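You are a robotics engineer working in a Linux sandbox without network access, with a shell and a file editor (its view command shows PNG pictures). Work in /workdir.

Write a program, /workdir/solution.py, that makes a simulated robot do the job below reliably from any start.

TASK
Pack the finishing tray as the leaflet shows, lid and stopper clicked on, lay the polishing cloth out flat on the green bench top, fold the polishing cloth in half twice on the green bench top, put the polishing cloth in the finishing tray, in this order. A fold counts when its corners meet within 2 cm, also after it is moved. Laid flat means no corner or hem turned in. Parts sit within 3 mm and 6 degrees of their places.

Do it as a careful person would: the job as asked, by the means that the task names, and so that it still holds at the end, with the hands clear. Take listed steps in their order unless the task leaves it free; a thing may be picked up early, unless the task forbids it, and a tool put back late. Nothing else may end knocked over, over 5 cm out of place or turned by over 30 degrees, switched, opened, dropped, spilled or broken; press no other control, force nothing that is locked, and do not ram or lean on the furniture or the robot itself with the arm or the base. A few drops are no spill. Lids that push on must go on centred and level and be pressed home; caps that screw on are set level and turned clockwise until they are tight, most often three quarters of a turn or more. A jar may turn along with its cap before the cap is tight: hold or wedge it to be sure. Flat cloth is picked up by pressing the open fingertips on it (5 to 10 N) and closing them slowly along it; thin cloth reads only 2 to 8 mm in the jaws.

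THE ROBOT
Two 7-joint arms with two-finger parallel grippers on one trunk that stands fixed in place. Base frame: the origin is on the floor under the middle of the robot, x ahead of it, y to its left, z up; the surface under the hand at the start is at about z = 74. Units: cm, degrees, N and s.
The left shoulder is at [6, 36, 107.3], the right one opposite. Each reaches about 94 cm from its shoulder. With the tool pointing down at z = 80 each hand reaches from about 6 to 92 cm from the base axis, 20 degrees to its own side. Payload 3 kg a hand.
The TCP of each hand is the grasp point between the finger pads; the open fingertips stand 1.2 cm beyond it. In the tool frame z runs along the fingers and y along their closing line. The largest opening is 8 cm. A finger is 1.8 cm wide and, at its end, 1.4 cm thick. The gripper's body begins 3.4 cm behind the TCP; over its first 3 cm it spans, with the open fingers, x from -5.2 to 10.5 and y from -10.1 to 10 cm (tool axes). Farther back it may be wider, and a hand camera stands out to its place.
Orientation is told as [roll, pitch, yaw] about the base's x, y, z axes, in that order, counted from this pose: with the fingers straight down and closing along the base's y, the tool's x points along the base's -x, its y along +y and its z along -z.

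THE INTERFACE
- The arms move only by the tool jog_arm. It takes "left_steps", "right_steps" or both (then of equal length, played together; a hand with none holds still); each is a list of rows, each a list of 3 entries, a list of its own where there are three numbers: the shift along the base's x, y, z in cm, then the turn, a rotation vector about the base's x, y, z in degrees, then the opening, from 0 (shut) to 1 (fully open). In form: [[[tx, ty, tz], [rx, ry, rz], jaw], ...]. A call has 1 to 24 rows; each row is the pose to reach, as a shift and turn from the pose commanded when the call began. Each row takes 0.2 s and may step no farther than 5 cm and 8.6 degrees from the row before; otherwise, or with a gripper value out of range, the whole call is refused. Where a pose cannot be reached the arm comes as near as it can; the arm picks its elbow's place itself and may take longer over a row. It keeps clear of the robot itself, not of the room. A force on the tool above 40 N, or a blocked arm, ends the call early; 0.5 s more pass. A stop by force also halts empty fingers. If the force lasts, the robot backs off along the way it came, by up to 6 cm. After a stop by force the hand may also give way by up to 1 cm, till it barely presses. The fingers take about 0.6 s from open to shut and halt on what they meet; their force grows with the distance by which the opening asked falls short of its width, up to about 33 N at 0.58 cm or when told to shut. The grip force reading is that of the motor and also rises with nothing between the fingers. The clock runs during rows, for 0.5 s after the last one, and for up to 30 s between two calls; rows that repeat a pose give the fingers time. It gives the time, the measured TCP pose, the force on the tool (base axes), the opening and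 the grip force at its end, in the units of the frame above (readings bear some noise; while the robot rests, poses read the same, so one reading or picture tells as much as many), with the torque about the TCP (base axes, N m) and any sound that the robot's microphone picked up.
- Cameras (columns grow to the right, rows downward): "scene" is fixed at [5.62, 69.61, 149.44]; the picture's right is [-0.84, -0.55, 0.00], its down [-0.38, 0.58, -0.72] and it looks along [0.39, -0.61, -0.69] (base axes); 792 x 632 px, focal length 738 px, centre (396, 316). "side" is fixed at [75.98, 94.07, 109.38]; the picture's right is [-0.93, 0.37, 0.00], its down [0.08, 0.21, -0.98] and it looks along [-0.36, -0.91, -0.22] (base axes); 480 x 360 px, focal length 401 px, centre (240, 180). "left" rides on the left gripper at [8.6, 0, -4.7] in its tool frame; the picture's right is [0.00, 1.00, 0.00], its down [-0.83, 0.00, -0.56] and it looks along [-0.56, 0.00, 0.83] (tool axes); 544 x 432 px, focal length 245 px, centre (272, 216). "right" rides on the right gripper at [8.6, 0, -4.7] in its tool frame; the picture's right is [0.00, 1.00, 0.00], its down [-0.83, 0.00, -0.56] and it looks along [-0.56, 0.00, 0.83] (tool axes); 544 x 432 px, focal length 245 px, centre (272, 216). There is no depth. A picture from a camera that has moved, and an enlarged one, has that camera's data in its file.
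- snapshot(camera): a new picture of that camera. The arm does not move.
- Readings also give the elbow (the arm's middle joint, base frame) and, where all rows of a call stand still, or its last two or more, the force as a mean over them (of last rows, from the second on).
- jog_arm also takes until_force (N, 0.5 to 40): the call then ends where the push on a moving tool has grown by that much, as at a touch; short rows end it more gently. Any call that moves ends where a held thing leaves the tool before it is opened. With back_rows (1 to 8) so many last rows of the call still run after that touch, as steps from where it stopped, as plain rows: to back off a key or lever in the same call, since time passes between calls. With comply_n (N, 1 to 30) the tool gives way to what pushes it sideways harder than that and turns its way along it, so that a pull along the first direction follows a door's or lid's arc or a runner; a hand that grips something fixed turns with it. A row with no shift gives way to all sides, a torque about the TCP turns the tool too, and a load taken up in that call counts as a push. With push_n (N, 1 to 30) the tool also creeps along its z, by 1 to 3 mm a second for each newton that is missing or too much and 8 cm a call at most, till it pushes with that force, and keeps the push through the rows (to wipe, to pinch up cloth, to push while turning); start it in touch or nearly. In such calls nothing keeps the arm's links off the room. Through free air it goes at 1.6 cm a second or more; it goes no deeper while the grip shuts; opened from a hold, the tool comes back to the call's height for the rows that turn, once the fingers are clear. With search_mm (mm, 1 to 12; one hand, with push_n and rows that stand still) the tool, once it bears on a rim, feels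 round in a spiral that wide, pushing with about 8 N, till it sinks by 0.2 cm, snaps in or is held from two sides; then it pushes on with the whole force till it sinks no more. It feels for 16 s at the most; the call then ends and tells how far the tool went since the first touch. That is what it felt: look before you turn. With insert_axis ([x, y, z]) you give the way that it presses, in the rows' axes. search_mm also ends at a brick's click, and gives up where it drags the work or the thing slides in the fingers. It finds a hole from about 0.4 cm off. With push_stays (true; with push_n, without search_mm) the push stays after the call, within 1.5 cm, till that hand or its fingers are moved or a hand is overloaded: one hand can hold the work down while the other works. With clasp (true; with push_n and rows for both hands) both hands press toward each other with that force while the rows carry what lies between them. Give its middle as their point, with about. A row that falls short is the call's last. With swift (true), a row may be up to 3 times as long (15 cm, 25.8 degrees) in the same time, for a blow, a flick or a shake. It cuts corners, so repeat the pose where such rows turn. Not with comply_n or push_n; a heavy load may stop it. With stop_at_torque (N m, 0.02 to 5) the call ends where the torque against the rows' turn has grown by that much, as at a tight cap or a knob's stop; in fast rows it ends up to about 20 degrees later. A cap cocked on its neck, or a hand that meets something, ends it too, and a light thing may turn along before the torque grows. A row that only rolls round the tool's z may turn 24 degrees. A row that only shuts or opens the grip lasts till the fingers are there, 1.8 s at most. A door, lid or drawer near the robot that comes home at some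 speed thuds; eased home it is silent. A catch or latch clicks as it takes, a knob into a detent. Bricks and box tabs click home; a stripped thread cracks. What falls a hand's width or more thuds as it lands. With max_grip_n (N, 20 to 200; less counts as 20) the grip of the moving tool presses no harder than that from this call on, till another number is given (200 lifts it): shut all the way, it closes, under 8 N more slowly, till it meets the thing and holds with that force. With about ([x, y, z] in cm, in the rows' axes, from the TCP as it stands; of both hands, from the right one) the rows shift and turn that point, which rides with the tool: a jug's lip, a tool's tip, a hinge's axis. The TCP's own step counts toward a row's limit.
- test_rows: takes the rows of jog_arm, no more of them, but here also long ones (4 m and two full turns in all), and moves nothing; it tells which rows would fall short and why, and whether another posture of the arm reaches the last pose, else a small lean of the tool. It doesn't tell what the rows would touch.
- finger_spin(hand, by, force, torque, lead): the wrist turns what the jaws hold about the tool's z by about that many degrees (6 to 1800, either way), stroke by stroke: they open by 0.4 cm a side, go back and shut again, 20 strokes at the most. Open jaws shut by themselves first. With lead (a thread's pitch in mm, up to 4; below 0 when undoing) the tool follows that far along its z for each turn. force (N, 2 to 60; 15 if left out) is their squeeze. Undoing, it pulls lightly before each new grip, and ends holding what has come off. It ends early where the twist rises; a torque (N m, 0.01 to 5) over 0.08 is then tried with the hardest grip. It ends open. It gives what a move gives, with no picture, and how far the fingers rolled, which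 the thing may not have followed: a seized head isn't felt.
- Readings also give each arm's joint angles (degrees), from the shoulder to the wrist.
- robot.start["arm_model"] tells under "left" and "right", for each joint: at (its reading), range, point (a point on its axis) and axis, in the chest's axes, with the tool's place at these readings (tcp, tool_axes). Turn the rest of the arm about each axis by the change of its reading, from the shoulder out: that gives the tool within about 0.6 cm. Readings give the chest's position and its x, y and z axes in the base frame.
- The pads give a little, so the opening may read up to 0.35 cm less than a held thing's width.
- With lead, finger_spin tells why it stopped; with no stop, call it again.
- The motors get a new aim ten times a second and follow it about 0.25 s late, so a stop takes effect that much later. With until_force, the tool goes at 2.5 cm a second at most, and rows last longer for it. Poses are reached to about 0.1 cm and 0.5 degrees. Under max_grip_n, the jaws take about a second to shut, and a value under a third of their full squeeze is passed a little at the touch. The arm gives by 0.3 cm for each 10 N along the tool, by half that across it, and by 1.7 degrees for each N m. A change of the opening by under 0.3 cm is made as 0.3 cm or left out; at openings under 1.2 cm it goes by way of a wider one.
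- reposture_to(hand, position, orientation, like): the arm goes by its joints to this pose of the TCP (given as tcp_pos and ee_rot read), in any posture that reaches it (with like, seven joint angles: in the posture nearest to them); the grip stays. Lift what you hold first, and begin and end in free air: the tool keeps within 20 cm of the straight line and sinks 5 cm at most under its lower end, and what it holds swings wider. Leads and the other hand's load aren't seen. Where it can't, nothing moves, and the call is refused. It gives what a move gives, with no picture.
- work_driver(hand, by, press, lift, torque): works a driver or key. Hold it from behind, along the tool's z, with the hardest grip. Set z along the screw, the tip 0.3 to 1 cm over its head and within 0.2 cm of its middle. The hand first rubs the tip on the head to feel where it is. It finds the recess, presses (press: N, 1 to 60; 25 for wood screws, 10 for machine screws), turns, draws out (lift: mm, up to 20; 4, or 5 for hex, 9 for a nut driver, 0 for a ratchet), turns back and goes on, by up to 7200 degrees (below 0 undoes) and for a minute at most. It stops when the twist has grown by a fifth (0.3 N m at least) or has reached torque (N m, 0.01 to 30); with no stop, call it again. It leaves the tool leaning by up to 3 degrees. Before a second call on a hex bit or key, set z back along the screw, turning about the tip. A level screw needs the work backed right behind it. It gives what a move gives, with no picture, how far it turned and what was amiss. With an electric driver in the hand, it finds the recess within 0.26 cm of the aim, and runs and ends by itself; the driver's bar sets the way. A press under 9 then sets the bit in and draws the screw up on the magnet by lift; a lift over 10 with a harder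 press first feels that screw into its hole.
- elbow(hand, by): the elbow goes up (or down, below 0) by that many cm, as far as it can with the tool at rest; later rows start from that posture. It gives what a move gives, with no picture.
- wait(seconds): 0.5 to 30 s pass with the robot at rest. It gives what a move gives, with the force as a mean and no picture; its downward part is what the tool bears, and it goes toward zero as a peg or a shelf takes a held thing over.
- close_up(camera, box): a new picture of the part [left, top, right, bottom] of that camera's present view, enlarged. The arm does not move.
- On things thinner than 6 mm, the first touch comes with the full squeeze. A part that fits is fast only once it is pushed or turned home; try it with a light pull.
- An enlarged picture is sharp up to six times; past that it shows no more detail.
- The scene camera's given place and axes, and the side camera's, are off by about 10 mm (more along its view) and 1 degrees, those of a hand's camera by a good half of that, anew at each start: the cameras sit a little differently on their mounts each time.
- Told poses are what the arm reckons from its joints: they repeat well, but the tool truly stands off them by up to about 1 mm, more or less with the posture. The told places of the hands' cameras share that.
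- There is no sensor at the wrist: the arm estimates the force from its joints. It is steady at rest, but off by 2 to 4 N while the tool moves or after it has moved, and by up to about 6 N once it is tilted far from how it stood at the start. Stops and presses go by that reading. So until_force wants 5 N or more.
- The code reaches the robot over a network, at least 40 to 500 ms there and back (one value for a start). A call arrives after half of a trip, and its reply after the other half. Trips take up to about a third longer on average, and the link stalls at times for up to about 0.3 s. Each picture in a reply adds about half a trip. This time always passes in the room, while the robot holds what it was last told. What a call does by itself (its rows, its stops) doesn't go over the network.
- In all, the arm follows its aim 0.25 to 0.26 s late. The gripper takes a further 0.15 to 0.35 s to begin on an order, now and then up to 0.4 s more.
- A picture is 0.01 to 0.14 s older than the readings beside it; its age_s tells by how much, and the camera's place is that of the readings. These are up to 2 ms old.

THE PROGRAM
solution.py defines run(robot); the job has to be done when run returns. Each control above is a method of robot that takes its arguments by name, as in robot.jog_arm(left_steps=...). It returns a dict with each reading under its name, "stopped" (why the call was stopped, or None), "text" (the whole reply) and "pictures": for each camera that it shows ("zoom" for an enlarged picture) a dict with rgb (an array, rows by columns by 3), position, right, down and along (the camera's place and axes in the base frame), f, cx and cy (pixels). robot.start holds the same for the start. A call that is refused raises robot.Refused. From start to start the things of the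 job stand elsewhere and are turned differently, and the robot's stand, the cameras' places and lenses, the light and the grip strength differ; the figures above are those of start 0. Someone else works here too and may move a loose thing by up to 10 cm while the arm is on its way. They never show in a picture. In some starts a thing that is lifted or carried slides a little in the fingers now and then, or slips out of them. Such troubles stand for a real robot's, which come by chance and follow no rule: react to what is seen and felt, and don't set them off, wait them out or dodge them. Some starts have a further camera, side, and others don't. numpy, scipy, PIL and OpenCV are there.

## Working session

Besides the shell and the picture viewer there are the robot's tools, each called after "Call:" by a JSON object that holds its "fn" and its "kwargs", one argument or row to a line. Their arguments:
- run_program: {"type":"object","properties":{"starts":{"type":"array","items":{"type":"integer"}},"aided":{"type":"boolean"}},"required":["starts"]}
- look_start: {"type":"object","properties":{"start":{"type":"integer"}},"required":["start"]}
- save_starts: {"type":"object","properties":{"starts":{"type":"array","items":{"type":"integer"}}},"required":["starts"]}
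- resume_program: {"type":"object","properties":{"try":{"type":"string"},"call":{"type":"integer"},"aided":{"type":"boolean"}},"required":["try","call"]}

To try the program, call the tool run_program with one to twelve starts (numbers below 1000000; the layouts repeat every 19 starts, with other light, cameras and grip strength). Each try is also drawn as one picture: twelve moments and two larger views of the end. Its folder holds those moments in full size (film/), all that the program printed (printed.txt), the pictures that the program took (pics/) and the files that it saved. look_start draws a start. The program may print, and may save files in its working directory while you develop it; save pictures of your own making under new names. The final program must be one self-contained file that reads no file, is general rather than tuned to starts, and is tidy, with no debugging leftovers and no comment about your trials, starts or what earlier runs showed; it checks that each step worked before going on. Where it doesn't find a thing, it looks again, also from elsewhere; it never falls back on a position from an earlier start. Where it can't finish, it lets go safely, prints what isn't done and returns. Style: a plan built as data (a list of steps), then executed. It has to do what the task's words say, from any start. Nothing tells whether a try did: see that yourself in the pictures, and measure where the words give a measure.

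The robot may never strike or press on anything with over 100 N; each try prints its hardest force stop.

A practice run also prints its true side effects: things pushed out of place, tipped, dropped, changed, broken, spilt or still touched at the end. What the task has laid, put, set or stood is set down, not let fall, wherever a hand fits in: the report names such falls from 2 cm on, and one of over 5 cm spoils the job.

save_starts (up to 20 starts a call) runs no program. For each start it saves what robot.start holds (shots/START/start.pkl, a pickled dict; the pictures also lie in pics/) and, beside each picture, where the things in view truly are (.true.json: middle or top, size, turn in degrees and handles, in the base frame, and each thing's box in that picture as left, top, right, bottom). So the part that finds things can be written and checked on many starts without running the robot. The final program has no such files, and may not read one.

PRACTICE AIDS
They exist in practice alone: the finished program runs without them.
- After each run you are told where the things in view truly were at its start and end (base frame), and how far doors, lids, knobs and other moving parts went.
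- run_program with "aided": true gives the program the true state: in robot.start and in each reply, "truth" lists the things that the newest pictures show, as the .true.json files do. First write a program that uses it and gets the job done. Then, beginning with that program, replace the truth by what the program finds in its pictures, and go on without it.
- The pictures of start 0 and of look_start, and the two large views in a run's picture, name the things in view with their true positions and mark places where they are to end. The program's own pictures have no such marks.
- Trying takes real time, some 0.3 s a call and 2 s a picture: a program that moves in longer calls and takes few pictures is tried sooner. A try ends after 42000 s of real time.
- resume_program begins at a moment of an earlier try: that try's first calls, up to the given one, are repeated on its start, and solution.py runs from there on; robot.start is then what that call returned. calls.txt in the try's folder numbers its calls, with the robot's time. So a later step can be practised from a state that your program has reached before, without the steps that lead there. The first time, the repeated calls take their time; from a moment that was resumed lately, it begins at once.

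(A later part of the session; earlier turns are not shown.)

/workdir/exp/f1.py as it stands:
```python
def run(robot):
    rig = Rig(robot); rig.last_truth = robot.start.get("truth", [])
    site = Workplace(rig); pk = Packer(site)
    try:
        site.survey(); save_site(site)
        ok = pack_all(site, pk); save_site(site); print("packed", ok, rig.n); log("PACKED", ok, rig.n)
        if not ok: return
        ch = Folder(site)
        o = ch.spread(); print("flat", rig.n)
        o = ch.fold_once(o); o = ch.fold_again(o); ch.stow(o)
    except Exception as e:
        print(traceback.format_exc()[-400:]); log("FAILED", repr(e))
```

```bash
cd /workdir && ls && wc -l src/*.py exp/common.py exp/f1.py && cat src/a_head.py src/b_rig.py
```

```text
__pycache__
build.sh
crop.py
dev.py
exp
last.sh
lg.sh
pics
runs
sheet.py
shots
solution.py
src
src_old1
start0
t1.py
t2.py
t3.py
t4.py
t5.py
t6.py
t7.py
v
variant.txt
   71 src/a_head.py
  198 src/b_rig.py
  101 src/c_see.py
  299 src/d_parts.py
  205 src/e_bench.py
  334 src/f_pack.py
  102 src/g_sheet.py
  274 src/h_cloth.py
   70 src/i_fold.py
  116 exp/common.py
   12 exp/f1.py
 1782 total
from dataclasses import dataclass

import numpy as np
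import cv2
from scipy import ndimage, optimize
from scipy.spatial.transform import Rotation

HANDS = ("left", "right")
SIDE = {"left": 1.0, "right": -1.0}
OTHER = {"left": "right", "right": "left"}
SHOULDER = {"left": np.array([6.0, 36.0, 107.3]), "right": np.array([6.0, -36.0, 107.3])}
BENCH_Z = 74.0
BENCH_TINT = np.array([0.82, 1.0, 0.87])
TIP = 1.2
FULL_OPEN = 8.0
TOOL_DOWN = np.diag([-1.0, 1.0, -1.0])
CAMERA_IN_TOOL = np.array([8.6, 0.0, -4.7])
CAMERA_AXES = np.array([[0.0, -0.827, -0.562], [1.0, 0.0, 0.0], [0.0, -0.562, 0.827]])
AHEAD, LEFTWARD, UP = np.eye(3)


class Trouble(Exception):
    """A step could not be carried out."""


class Slipped(Trouble):
    """What the hand held has left the fingers."""


def unit(v):
    v = np.asarray(v, float)
    return v / max(np.linalg.norm(v), 1e-9)


def at(xy, z):
    return np.array([xy[0], xy[1], z], float)


def heading(deg):
    return np.array([np.cos(np.radians(deg)), np.sin(np.radians(deg))])


def bearing(v):
    return np.degrees(np.arctan2(v[1], v[0]))


def across(v):
    """The level vector turned a quarter turn to the left."""
    return np.stack([-v[..., 1], v[..., 0]], -1)


def wrap(deg, period=360.0):
    return (deg + period / 2) % period - period / 2


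def turn(axis, deg):
    return Rotation.from_rotvec(unit(axis) * np.radians(deg)).as_matrix()


def angle_between(first, second):
    return np.degrees(Rotation.from_matrix(second @ first.T).magnitude())


def tool(yaw=0.0, pitch=0.0, roll=0.0):
    """Tool axes; a positive pitch swings the fingers toward the camera's side."""
    return Rotation.from_euler("xyz", [roll, pitch, yaw], degrees=True).as_matrix() @ TOOL_DOWN


def tip_height(axes):
    """How far the TCP stands above the fingers' lowest edge."""
    return TIP * abs(axes[2, 2]) + 0.9 * abs(axes[2, 0])


# ---------------------------------------------------------------- cameras

class View:
    """A picture together with the place and axes of the camera that took it."""

    def __init__(self, picture, correction=None, gain=None):
        self.rgb = np.clip(picture["rgb"] * (1.0 if gain is None else gain), 0, 255).astype(np.uint8)
        self.f = float(picture["f"])
        self.centre = np.array([picture["cx"], picture["cy"]], float) - 0.5
        self.told_pos = np.array(picture["position"], float)
        told = np.column_stack([picture["right"], picture["down"], picture["along"]])
        self.told_axes = Rotation.from_matrix(told).as_matrix()
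        self.correct(np.zeros(6) if correction is None else correction)

    def correct(self, correction):
        self.pos = self.told_pos + self.told_axes @ correction[:3]
        self.axes = self.told_axes @ Rotation.from_rotvec(np.radians(correction[3:6])).as_matrix()

    def project(self, points):
        local = (np.asarray(points, float) - self.pos) @ self.axes
        return self.centre + self.f * local[..., :2] / np.maximum(local[..., 2:], 1e-3)

    def rays(self, pixels):
        flat = (np.asarray(pixels, float) - self.centre) / self.f
        return np.concatenate([flat, np.ones(flat.shape[:-1] + (1,))], -1) @ self.axes.T

    def on_plane(self, pixels, z):
        rays = self.rays(pixels)
        return self.pos + rays * ((z - self.pos[2]) / np.minimum(rays[..., 2:], -1e-3))

    def sample(self, image, points, border=0):
        px = np.clip(self.project(points), -1e4, 1e4).astype(np.float32)
        flat = px.reshape(-1, px.shape[-2], 2)
        out = cv2.remap(image, flat[..., 0], flat[..., 1], cv2.INTER_LINEAR,
                        borderMode=cv2.BORDER_CONSTANT, borderValue=border)
        return out.reshape(px.shape[:-1] + image.shape[2:])


class Grid:
    """A level raster over the bench: rows run along the base's x, columns along its y."""

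    def __init__(self, low, high, cell):
        self.low, self.cell = np.array(low, float), cell
        self.shape = tuple(np.ceil((np.array(high) - self.low) / cell).astype(int) + 1)

    def points(self, z):
        return self.world(np.moveaxis(np.indices(self.shape), 0, -1), z)

    def world(self, cells, z=None):
        xy = self.low + self.cell * np.asarray(cells, float)
        return xy if z is None else np.concatenate([xy, np.full(xy.shape[:-1] + (1,), z)], -1)

    def cells(self, xy):
        return (np.asarray(xy, float)[..., :2] - self.low) / self.cell


# ---------------------------------------------------------------- arms

NEAREST, FARTHEST = 22.3, 69.0


def stretch(hand, position, axes):
    """How far the wrist would stand from the shoulder."""
    arm = position - 20.7 * axes[:, 2] - SHOULDER[hand]
    along = arm @ axes[:, 2]
    return np.hypot(np.linalg.norm(arm - along * axes[:, 2]) - 8.8, along)


def yaw_of(hand, axes):
    """The tool's yaw, counted the way round that this hand's last joint can take."""
    return wrap(bearing(axes[:, 1]) - 90 + 50 * SIDE[hand]) - 50 * SIDE[hand]


def twist(hand, position, axes):
    """The last joint's turn from the arm's plane; positive toward its nearer stop."""
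    return SIDE[hand] * (yaw_of(hand, axes) - bearing(position - SHOULDER[hand]))


def between(hand, first, last, share):
    """Tool axes on the way from first to last, turning the way round that the last joint can take."""
    yaws = yaw_of(hand, first), yaw_of(hand, last)
    leans = turn(UP, -yaws[0]) @ first, turn(UP, -yaws[1]) @ last
    change = Rotation.from_matrix(leans[1] @ leans[0].T).as_rotvec()
    return turn(UP, yaws[0] + share * (yaws[1] - yaws[0])) @ Rotation.from_rotvec(share * change).as_matrix() @ leans[0]


def reachable(hand, position, axes):
    """Whether the hand can take this pose and rise straight up from it."""
    nearest = min(stretch(hand, position + UP * rise, axes) for rise in (0, 6, 12, 18))
    return (nearest > NEAREST + 0.5 and stretch(hand, position, axes) < FARTHEST
            and -185 < twist(hand, position, axes) < 108)


def keep_off(hand, position, axes):
    """The position, moved away from the shoulder if the elbow could not fold that far."""
    while stretch(hand, position, axes) < NEAREST:
        position = position + 0.2 * unit(at(position - 20.7 * axes[:, 2] - SHOULDER[hand], 0))
    return position


class Rig:
    """The two arms and their cameras, driven by poses in the base frame."""

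    def __init__(self, robot):
        self.robot = robot
        self.state = dict(robot.start)
        self.jaw = {h: min(1.0, self.width(h) / FULL_OPEN) for h in HANDS}
        pictures = robot.start["pictures"] or {h: robot.snapshot(camera=h)["pictures"][h] for h in HANDS}
        self.lens = {h: (pictures[h]["f"], np.array([pictures[h]["cx"], pictures[h]["cy"]])) for h in HANDS}
        self.correction = {}
        self.gain = {}
        self.heard = ""

    def call(self, name, **arguments):
        reply = getattr(self.robot, name)(**arguments)
        if "left_tcp_pos" in reply:
            self.state = reply
        self.heard += str(reply.get("heard") or "")
        return reply

    def pos(self, hand):
        return np.array(self.state[hand + "_tcp_pos"], float)

    def axes(self, hand):
        roll, pitch, yaw = self.state[hand + "_ee_rot"]
        return tool(yaw, pitch, roll)

    def width(self, hand):
        return self.state[hand + "_grip_width"]

    def force(self, hand):
        return np.array(self.state[hand + "_wrist_force"], float)

    def rows(self, paths, step, swing):
        """Rows for {hand: [(position, axes, opening), ...]}; None keeps a part of the pose."""
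        now = {h: (self.pos(h), self.axes(h), self.jaw[h]) for h in paths}
        origin = dict(now)
        rows = {h: [] for h in paths}
        for leg in zip(*paths.values()):
            goal = {h: tuple(old if new is None else new for old, new in zip(now[h], pose))
                    for h, pose in zip(paths, leg)}
            spin = {h: Rotation.from_matrix(goal[h][1] @ now[h][1].T).as_rotvec() for h in paths}
            count = max(max(np.linalg.norm(goal[h][0] - now[h][0]) / step,
                            np.degrees(np.linalg.norm(spin[h])) / swing) for h in paths)
            count = max(1, int(np.ceil(count - 1e-6)))
            for h in paths:
                for share in np.arange(1, count + 1) / count:
                    axes = Rotation.from_rotvec(share * spin[h]).as_matrix() @ now[h][1]
                    rows[h].append((keep_off(h, now[h][0] + share * (goal[h][0] - now[h][0]), axes), axes,
                                    now[h][2] + share * (goal[h][2] - now[h][2])))
            now = goal
        return origin, rows

    def follow(self, paths, step=4.0, swing=8.0, **options):
        """Move the hands together through their waypoints; ends early where a call is stopped."""
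        origin, rows = self.rows(paths, step, swing)
        total = len(next(iter(rows.values())))
        size = int(np.ceil(total / np.ceil(total / 21)))
        for first in range(0, total, size):
            steps = {}
            for h in paths:
                chunk = rows[h][first:first + size]
                steps[h + "_steps"] = [
                    [(p - origin[h][0]).tolist(),
                     Rotation.from_matrix(axes @ origin[h][1].T).as_rotvec(degrees=True).tolist(),
                     float(np.clip(jaw, 0, 1))] for p, axes, jaw in chunk]
                origin[h] = chunk[-1]
                self.jaw[h] = chunk[-1][2]
            reply = self.call("jog_arm", **steps, **options)
            if reply["stopped"]:
                break
        return reply

    def move(self, hand, position=None, axes=None, jaw=None, **options):
        return self.follow({hand: [(position, axes, jaw)]}, **options)

    def raise_elbows(self):
        """Bring back an elbow that has swung in toward the other arm."""
        for h in HANDS:
            wrist = self.pos(h) - 20.7 * self.axes(h)[:, 2] - SHOULDER[h]
            if SIDE[h] * (self.state[h + "_elbow"] - SHOULDER[h])[:2] @ across(unit(wrist[:2])) < -6:
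                self.call("elbow", hand=h, by=20)

    def look(self, camera):
        picture = self.call("snapshot", camera=camera)["pictures"][camera]
        return View(picture, self.correction.get(camera), self.gain.get(camera))

    def close_look(self, hand, point, radius):
        """An enlarged picture, from the hand's camera, of what lies round this point."""
        local = ((point - self.pos(hand)) @ self.axes(hand) - CAMERA_IN_TOOL) @ CAMERA_AXES
        focal, centre = self.lens[hand]
        half = min(focal * radius / local[2] / centre[1], 1.0) * centre
        middle = np.clip(centre + focal * local[:2] / local[2], half, 2 * centre - half)
        box = [int(round(edge)) for edge in (*(middle - half), *(middle + half))]
        picture = self.call("close_up", camera=hand, box=box)["pictures"]["zoom"]
        return View(picture, self.correction.get(hand), self.gain.get(hand))
```

```bash
cd /workdir && cat src/f_pack.py
```

```text
# ---------------------------------------------------------------- packing the tray

HOVER = 9.0
STAND_OFF = 4.0
ERECTING_PITCH = 40.0


@dataclass
class Grasp:
    """A way to take a part; it is ready if the part can go from it straight into the tray."""
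    cost: float
    hand: str
    position: np.ndarray
    axes: np.ndarray
    width: float
    ready: bool


def hover_pose(top, axes):
    """A pose from which the camera sees this point well, clear of the fingers and what they hold."""
    return at(top[:2] - STAND_OFF * unit(axes[:2, 0]), max(top[2] + HOVER, 85.5)), axes


def top_of(part, place):
    return at(place.point(z=part.height / 2), body_points(part, place)[:, 2].max())


def grips(hand, part, place):
    """(yaw, pitch, position, width, ready) for each way in which the fingers fit the part as it is."""
    around = bearing(place.foot - SHOULDER[hand]) + np.arange(-170, 171, 10)
    if place.tilt == 0:
        width, height = part.grip
        return [(yaw, pitch, place.foot + UP * (height + np.sin(np.radians(abs(pitch)))), width, pitch == 0)
                for pitch in (0, 15, -15, 30, -30) for yaw in (around if part.round else (place.yaw, place.yaw + 180))]
    width, head = part.head[0], place.point(z=part.head[1])
    if place.tilt == 180:
        return [(yaw, -25, head + UP * 1.0, width, False) for yaw in around]
    erecting = (place.yaw, ERECTING_PITCH, head - 0.55 * tool(place.yaw, ERECTING_PITCH)[:, 2], width, part is STOPPER)
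    body = (head, width) if part is STOPPER else (place.point(z=3.4), part.grip[0])
    return [erecting] + [(place.yaw + flip, pitch, body[0] + UP * 0.3, body[1], False)
                         for flip in (0, 180) for pitch in (0, 15)]


def grasps(hand, part, place, obstacles):
    """The hand's possible grasps of the part, best first."""
    top, found = top_of(part, place), []
    obstacles = obstacles[np.linalg.norm(obstacles[:, :2] - top[:2], axis=1) < 30]
    for yaw, pitch, position, width, ready in grips(hand, part, place):
        axes = tool(yaw, pitch)
        hover, ready = hover_pose(top, axes), ready and hand == "right"
        if not (reachable(hand, position, axes) and reachable(hand, *hover)):
            continue
        gap = min(clearance(obstacles, position, axes, width + 2.0), clearance(obstacles, *hover, FULL_OPEN))
        if gap > 0.2:
            lean = -1.5 if pitch == ERECTING_PITCH else abs(pitch) / 10
            swivel = abs(wrap(yaw - 0.7 * bearing(place.foot - SHOULDER[hand]))) / 60
            found.append(Grasp(swivel + lean + 3 * max(0, 2.0 - gap) + 3 * (not ready), hand, position, axes, width, ready))
    return sorted(found, key=lambda grasp: grasp.cost)


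class Packer:
    """Moves the kit's parts from the bench into the tray."""

    def __init__(self, site):
        self.site, self.rig = site, site.rig
        self.packed = []
        self.part = self.grasp = self.offset = self.attitude = None

    def find(self, part, misses):
        """Look over the whole bench again, and from elsewhere if need be; a spot missed twice is ruled out."""
        site = self.site
        ruled_out = [(part, a) for k, a in enumerate(misses) if any(np.linalg.norm(a - b) < 2.0 for b in misses[:k])]
        for apart, z in ((27.0, 112.0), (17.0, 104.0), (38.0, 106.0)):
            site.map_things(site.overview(apart, z), [p for p in PARTS if p not in self.packed], ruled_out)
            if part in site.places:
                return
        raise Trouble(f"the {part.name} is not in sight")

    def options(self, part):
        place, obstacles = self.site.places[part], self.site.obstacles(part)
        found = sorted((g for h in HANDS for g in grasps(h, part, place, obstacles)), key=lambda grasp: grasp.cost)
        if not found:
            raise Trouble(f"no hand fits round the {part.name}")
        return found

    def measure(self, hand, part, guess):
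        """The part's exact place from the hand's present pose, or None if it is not near the guess."""
        middle = guess.point(z=part.height / 2)
        ground = at(middle, BENCH_Z + BAY_FLOOR * self.site.in_bay(middle))
        return recognise(self.rig.close_look(hand, middle, max(part.radius, part.height / 2) + 4.5), part, ground)

    def fetch(self, part):
        """Get the part into the right hand, by way of a better spot on the bench where that is needed."""
        rig, site, misses = self.rig, self.site, []
        for _ in range(12):
            if part not in site.places:
                self.find(part, misses)
            aim = self.options(part)[0]
            site.park(OTHER[aim.hand])
            site.travel(aim.hand, *hover_pose(top_of(part, site.places[part]), aim.axes), jaw=1.0)
            guess = site.places.pop(part)
            place = self.measure(aim.hand, part, guess)
            log("measured", part.name, place, truth(rig, part.name))
            if place is None:
                misses.append(guess.foot[:2])
                continue
            site.places[part] = place
            options = self.options(part)
            near = [g for g in options if g.hand == aim.hand and g.cost < options[0].cost + 1.5
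                    and angle_between(g.axes, rig.axes(g.hand)) < 25]
            if not near:
                continue
            if not self.take(part, site.places.pop(part), near[0]):
                continue
            if self.grasp.ready:
                return
            self.relay(place)
        raise Trouble(f"the {part.name} could not be picked up")

    def take(self, part, place, grasp):
        """Close the fingers on the part; False if it has been moved meanwhile or was missed."""
        rig, hand = self.rig, grasp.hand
        opening = min(1.0, (grasp.width + 2.0) / FULL_OPEN)
        above = at(grasp.position, top_of(part, place)[2] + tip_height(grasp.axes) + 1.5)
        rig.follow({hand: [(at(above, rig.pos(hand)[2]), grasp.axes, opening), (above, None, None)]}, step=3.0)
        view = rig.close_look(hand, place.point(z=part.height / 2), max(part.radius, part.height / 2) + 3.0)
        again = refine(view, part.outlines, place, 0.7)
        if (again.score > 0.13 and np.linalg.norm(again.foot - place.foot) < 0.45
                and not rig.move(hand, grasp.position, grasp.axes, step=0.5, until_force=9.0)["stopped"]):
            rig.follow({hand: [(None, None, (grasp.width + 0.3) / FULL_OPEN), (None, None, 0.0)]})
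            axes = rig.axes(hand)
            yaw = yaw_of(hand, axes)
            flipped = place.tilt % 180 and abs(wrap(yaw - place.yaw)) > 90
            self.part, self.grasp = part, grasp
            self.offset = (place.foot - rig.pos(hand)) @ axes * [1, 0, 1]
            self.attitude = axes.T @ Place(place.foot, yaw + 180 * bool(flipped), place.tilt).axes
            in_hand(self, "taken")
            if self.holding():
                return True
            rig.move(hand, jaw=opening)
        self.part = None
        rig.move(hand, above + UP * HOVER)
        return False

    def holding(self):
        return abs(self.rig.width(self.grasp.hand) - self.grasp.width + 0.1) < 0.45

    def check_hold(self):
        """Make sure of the load, and note how far it has slid in the fingers."""
        rig, part, hand = self.rig, self.part, self.grasp.hand
        if not self.holding():
            raise Slipped(f"the {part.name} left the fingers")
        position, axes = rig.pos(hand), rig.axes(hand)
        foot = position + axes @ self.offset
        view = rig.close_look(hand, foot + axes @ self.attitude[:, 2] * part.height / 2, part.radius + 3.0)
        slid, turned, score = fit_outlines(view, part.outlines, foot, axes @ self.attitude, 1.0, 10.0, axes.T[[2, 0]])
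        log("slid", part.name, np.round((slid - foot) @ axes, 2), round(turned, 1), round(score, 2))
        in_hand(self, "held")

    def tool_pose(self, place):
        """The tool pose that puts the held part in this place."""
        axes = place.axes @ self.attitude.T
        return place.foot - axes @ self.offset, axes

    def route(self, position, axes, aside):
        """Poses that carry the load there on a bent line, each as low as the things beneath it allow."""
        rig, hand = self.rig, self.grasp.hand
        start, clutter, backdrop = rig.pos(hand), self.site.clutter(), self.site.backdrop()
        way, load = position[:2] - start[:2], self.offset + self.part.hull @ self.attitude.T
        poses, heights = [], []
        for share in np.linspace(0, 1, int(np.linalg.norm(way) / 3) + 6):
            xy = start[:2] + share * way + aside * np.sin(np.pi * share) * across(unit(way))
            now = between(hand, rig.axes(hand), axes, share)
            hang = max(-(load @ now[2]).min(), tip_height(now))
            body = hand_points(np.zeros(3), now)[:, 2].min()
            gaps = np.linalg.norm(clutter[:, :2] - xy, axis=1)
            z = max(clutter[gaps < np.linalg.norm(load @ now[:2].T, axis=1).max() + 4.0, 2].max(initial=BENCH_Z) + 1.0 + hang,
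                    clutter[gaps < 12.5, 2].max(initial=BENCH_Z - 1) + 1.7 - body)
            while z < 112 and clearance(backdrop, at(xy, z), now, self.grasp.width) < 1.0:
                z += 1.5
            poses.append((xy, now))
            heights.append(z)
        heights = np.array(heights)
        heights[-1] = max(heights[-1], position[2])
        steps = np.abs(np.subtract.outer(*[np.arange(len(heights))] * 2))
        heights = (heights - 3.5 * np.maximum(steps - 1, 0)).max(1)
        return [(at(xy, z), now, None) for (xy, now), z in zip(poses, heights)]

    def carry(self, position, axes):
        """Carry the held part there by the way that keeps it lowest over the bench."""
        rig, hand = self.rig, self.grasp.hand

        def cost(aside, path):
            points = np.array([pose[0] for pose in path])
            overhang = np.maximum(self.site.bench[0][0] + 7 - points[:, 0], 0)
            awkward = [not reachable(hand, *pose[:2]) for pose in path]
            return points[:, 2].mean() + abs(aside) / 12 + 2 * overhang.mean() + 10 * np.mean(awkward)

        routes = [(aside, self.route(position, axes, aside)) for aside in (0, 6, -6, 12, -12)]
        path = min(routes, key=lambda route: cost(*route))[1]
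        rig.follow({hand: path + [(position, axes, None)]})
        if self.holding() and np.linalg.norm(rig.pos(hand) - position) > 1.5:
            self.site.recover(hand, position, axes)
        self.check_hold()

    def touch_down(self, position, axes):
        """Lower the hand gently to this pose or to the first touch; how far above the pose it ended."""
        hand = self.grasp.hand
        self.rig.move(hand, position - UP * 0.3, axes, step=0.3, until_force=6.0)
        return self.rig.pos(hand)[2] - position[2]

    def let_go(self):
        rig, hand = self.rig, self.grasp.hand
        rig.move(hand, jaw=(self.grasp.width + 1.4) / FULL_OPEN)
        rig.move(hand, rig.pos(hand) + UP * HOVER, step=2.0)
        self.part = None

    def relay(self, was):
        """Set the held part down on a free spot, in an attitude nearer to the one that the right hand needs."""
        site, part, hand = self.site, self.part, self.grasp.hand
        erecting = part is BOTTLE and self.grasp.width == part.head[0]
        tilt = -100 if was.tilt == 180 else 0 if erecting else was.tilt
        points = site.obstacles()
        wish = np.array([np.clip(site.leaflet[:, 0].min() - 17, 40.0, 48.0), max(site.tray.foot[1] + 30, -4.0)])
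        spots = np.array([wish + (dx, dy) for dx in np.arange(-10, 11, 2.0) for dy in np.arange(-10, 25, 2.0)])
        spots = spots[site.open_bench(spots, 6.0)]
        room = np.array([np.linalg.norm(points[:, :2] - xy, axis=1).min() for xy in spots])
        for xy in spots[np.argsort(np.linalg.norm(spots - wish, axis=1) + 6 * np.maximum(0, 12.5 - room))][:40]:
            for yaw in (-20, 20, -60, -100, 60, -160, 160, 100):
                place = resting(part, at(xy, BENCH_Z), yaw, tilt)
                position, axes = self.tool_pose(place)
                rise = max(0.0, BENCH_Z + 0.2 - hand_points(position, axes)[:, 2].min())
                after = resting(part, at(xy, BENCH_Z), yaw + 180, 90) if tilt < 0 else place
                if (rise < 1.5 and reachable(hand, position, axes)
                        and clearance(points, position, axes, self.grasp.width + 1.4) > 1.0
                        and any(g.ready or after.tilt for g in grasps("right", part, after, points)[:1])):
                    self.carry(position + UP * (rise + 1.2), axes)
                    self.touch_down(position + UP * (rise + 0.3 * (rise > 0)), axes)
                    self.let_go()
                    site.places[part] = after
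                    return
        raise Trouble(f"there is no room to set the {part.name} down")

    def measure_tray(self):
        """Measure the tray from the right hand, and carry the packed parts' places along with it."""
        site = self.site
        view = self.rig.look("right")
        tray = refine(view, TRAY_OUTLINES[1:], site.tray, 0.8, 1.0)
        if tray.score < 0.2:
            tray = max(tray, refine(view, TRAY_OUTLINES, site.tray, 6.0, 10.0), key=lambda place: place.score)
        log("tray", tray)
        if tray.score < 0.12:
            raise Trouble("the tray is not where it was")
        site.tray = tray
        site.places.update({part: self.home(part) for part in self.packed})

    def home(self, part):
        """Where the leaflet shows the part."""
        base, rise = CAP_SEATS.get(part, (part, 0.0))
        tray = self.site.tray
        return Place(tray.point(POCKETS[base], POCKET_FLOOR + rise), tray.yaw + (0.0 if part.round else 90.0))

    def line_up(self, position, axes):
        rig = self.rig
        rig.follow({"right": [(at(position, rig.pos("right")[2]), axes, None), (position, None, None)]}, step=2.0)
        for _ in range(2):
            if np.linalg.norm((rig.pos("right") - position)[:2]) > 0.04:
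                rig.move("right", position, axes)

    def feel_in(self, force):
        still = [[[0, 0, 0], [0, 0, 0], self.rig.jaw["right"]]] * 4
        self.rig.call("jog_arm", right_steps=still, push_n=force, search_mm=5, insert_axis=[0, 0, -1])

    def over(self, top):
        """Carry the held part to where the camera has a good view of this point of the tray."""
        yaw = yaw_of("right", self.tool_pose(self.home(self.part))[1])
        self.carry(*hover_pose(top, tool(yaw)))
        self.measure_tray()

    def seat(self, part):
        """Stand the part in its pocket."""
        rig, site = self.rig, self.site
        self.fetch(part)
        for _ in range(3):
            self.over(site.tray.point(POCKETS[part], TRAY_HEIGHT))
            position, axes = self.tool_pose(self.home(part))
            self.line_up(position + UP * (TRAY_HEIGHT - POCKET_FLOOR + 0.6), axes)
            if self.touch_down(position, axes) > 0.8:
                self.feel_in(12.0)
            log(part.name, "short", round(rig.pos("right")[2] - position[2], 2))
            if rig.pos("right")[2] - position[2] < 0.8:
                self.let_go()
                return self.confirm(part)
        raise Trouble(f"the {part.name} does not go into its pocket")

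    def cap(self, part):
        """Click the part on to its base in the tray."""
        rig, site = self.rig, self.site
        base, rise = CAP_SEATS[part]
        self.fetch(part)
        for _ in range(3):
            top = self.home(base).foot + UP * base.height
            self.over(top)
            below = refine(rig.close_look("right", top, base.radius + 2.5), base.outlines, self.home(base), 0.5)
            position, axes = self.tool_pose(Place(below.foot + UP * rise, site.tray.yaw))
            self.line_up(position + UP * (base.height - rise + 0.6), axes)
            rig.heard = ""
            self.touch_down(position, axes)
            if "snap" not in rig.heard:
                self.feel_in(30.0)
            log(part.name, "short", round(rig.pos("right")[2] - position[2], 2), rig.heard)
            if "snap" in rig.heard:
                self.let_go()
                return self.confirm(part)
        raise Trouble(f"the {part.name} does not click on")

    def confirm(self, part):
        """See that the part sits where the leaflet shows it."""
        rig, home = self.rig, self.home(part)
        rig.move("right", *hover_pose(home.foot + UP * part.height, tool(yaw_of("right", rig.axes("right")))), jaw=1.0)
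        seen = refine(rig.close_look("right", home.foot + UP * part.height / 2, part.radius + 3.0), part.outlines, home, 0.6)
        log("confirm", part.name, np.round(seen.foot - home.foot, 2), round(seen.score, 2), truth(rig, part.name))
        if seen.score < 0.15 or np.linalg.norm(seen.foot - home.foot) > 0.55:
            raise Trouble(f"the {part.name} does not sit in its place")
        self.packed.append(part)
        self.site.places[part] = home

    def put_aside(self):
        """After a failed step, set down what the hand may still hold."""
        if self.part is not None and self.holding():
            self.relay(Place(np.zeros(3)))
        self.part = None
```

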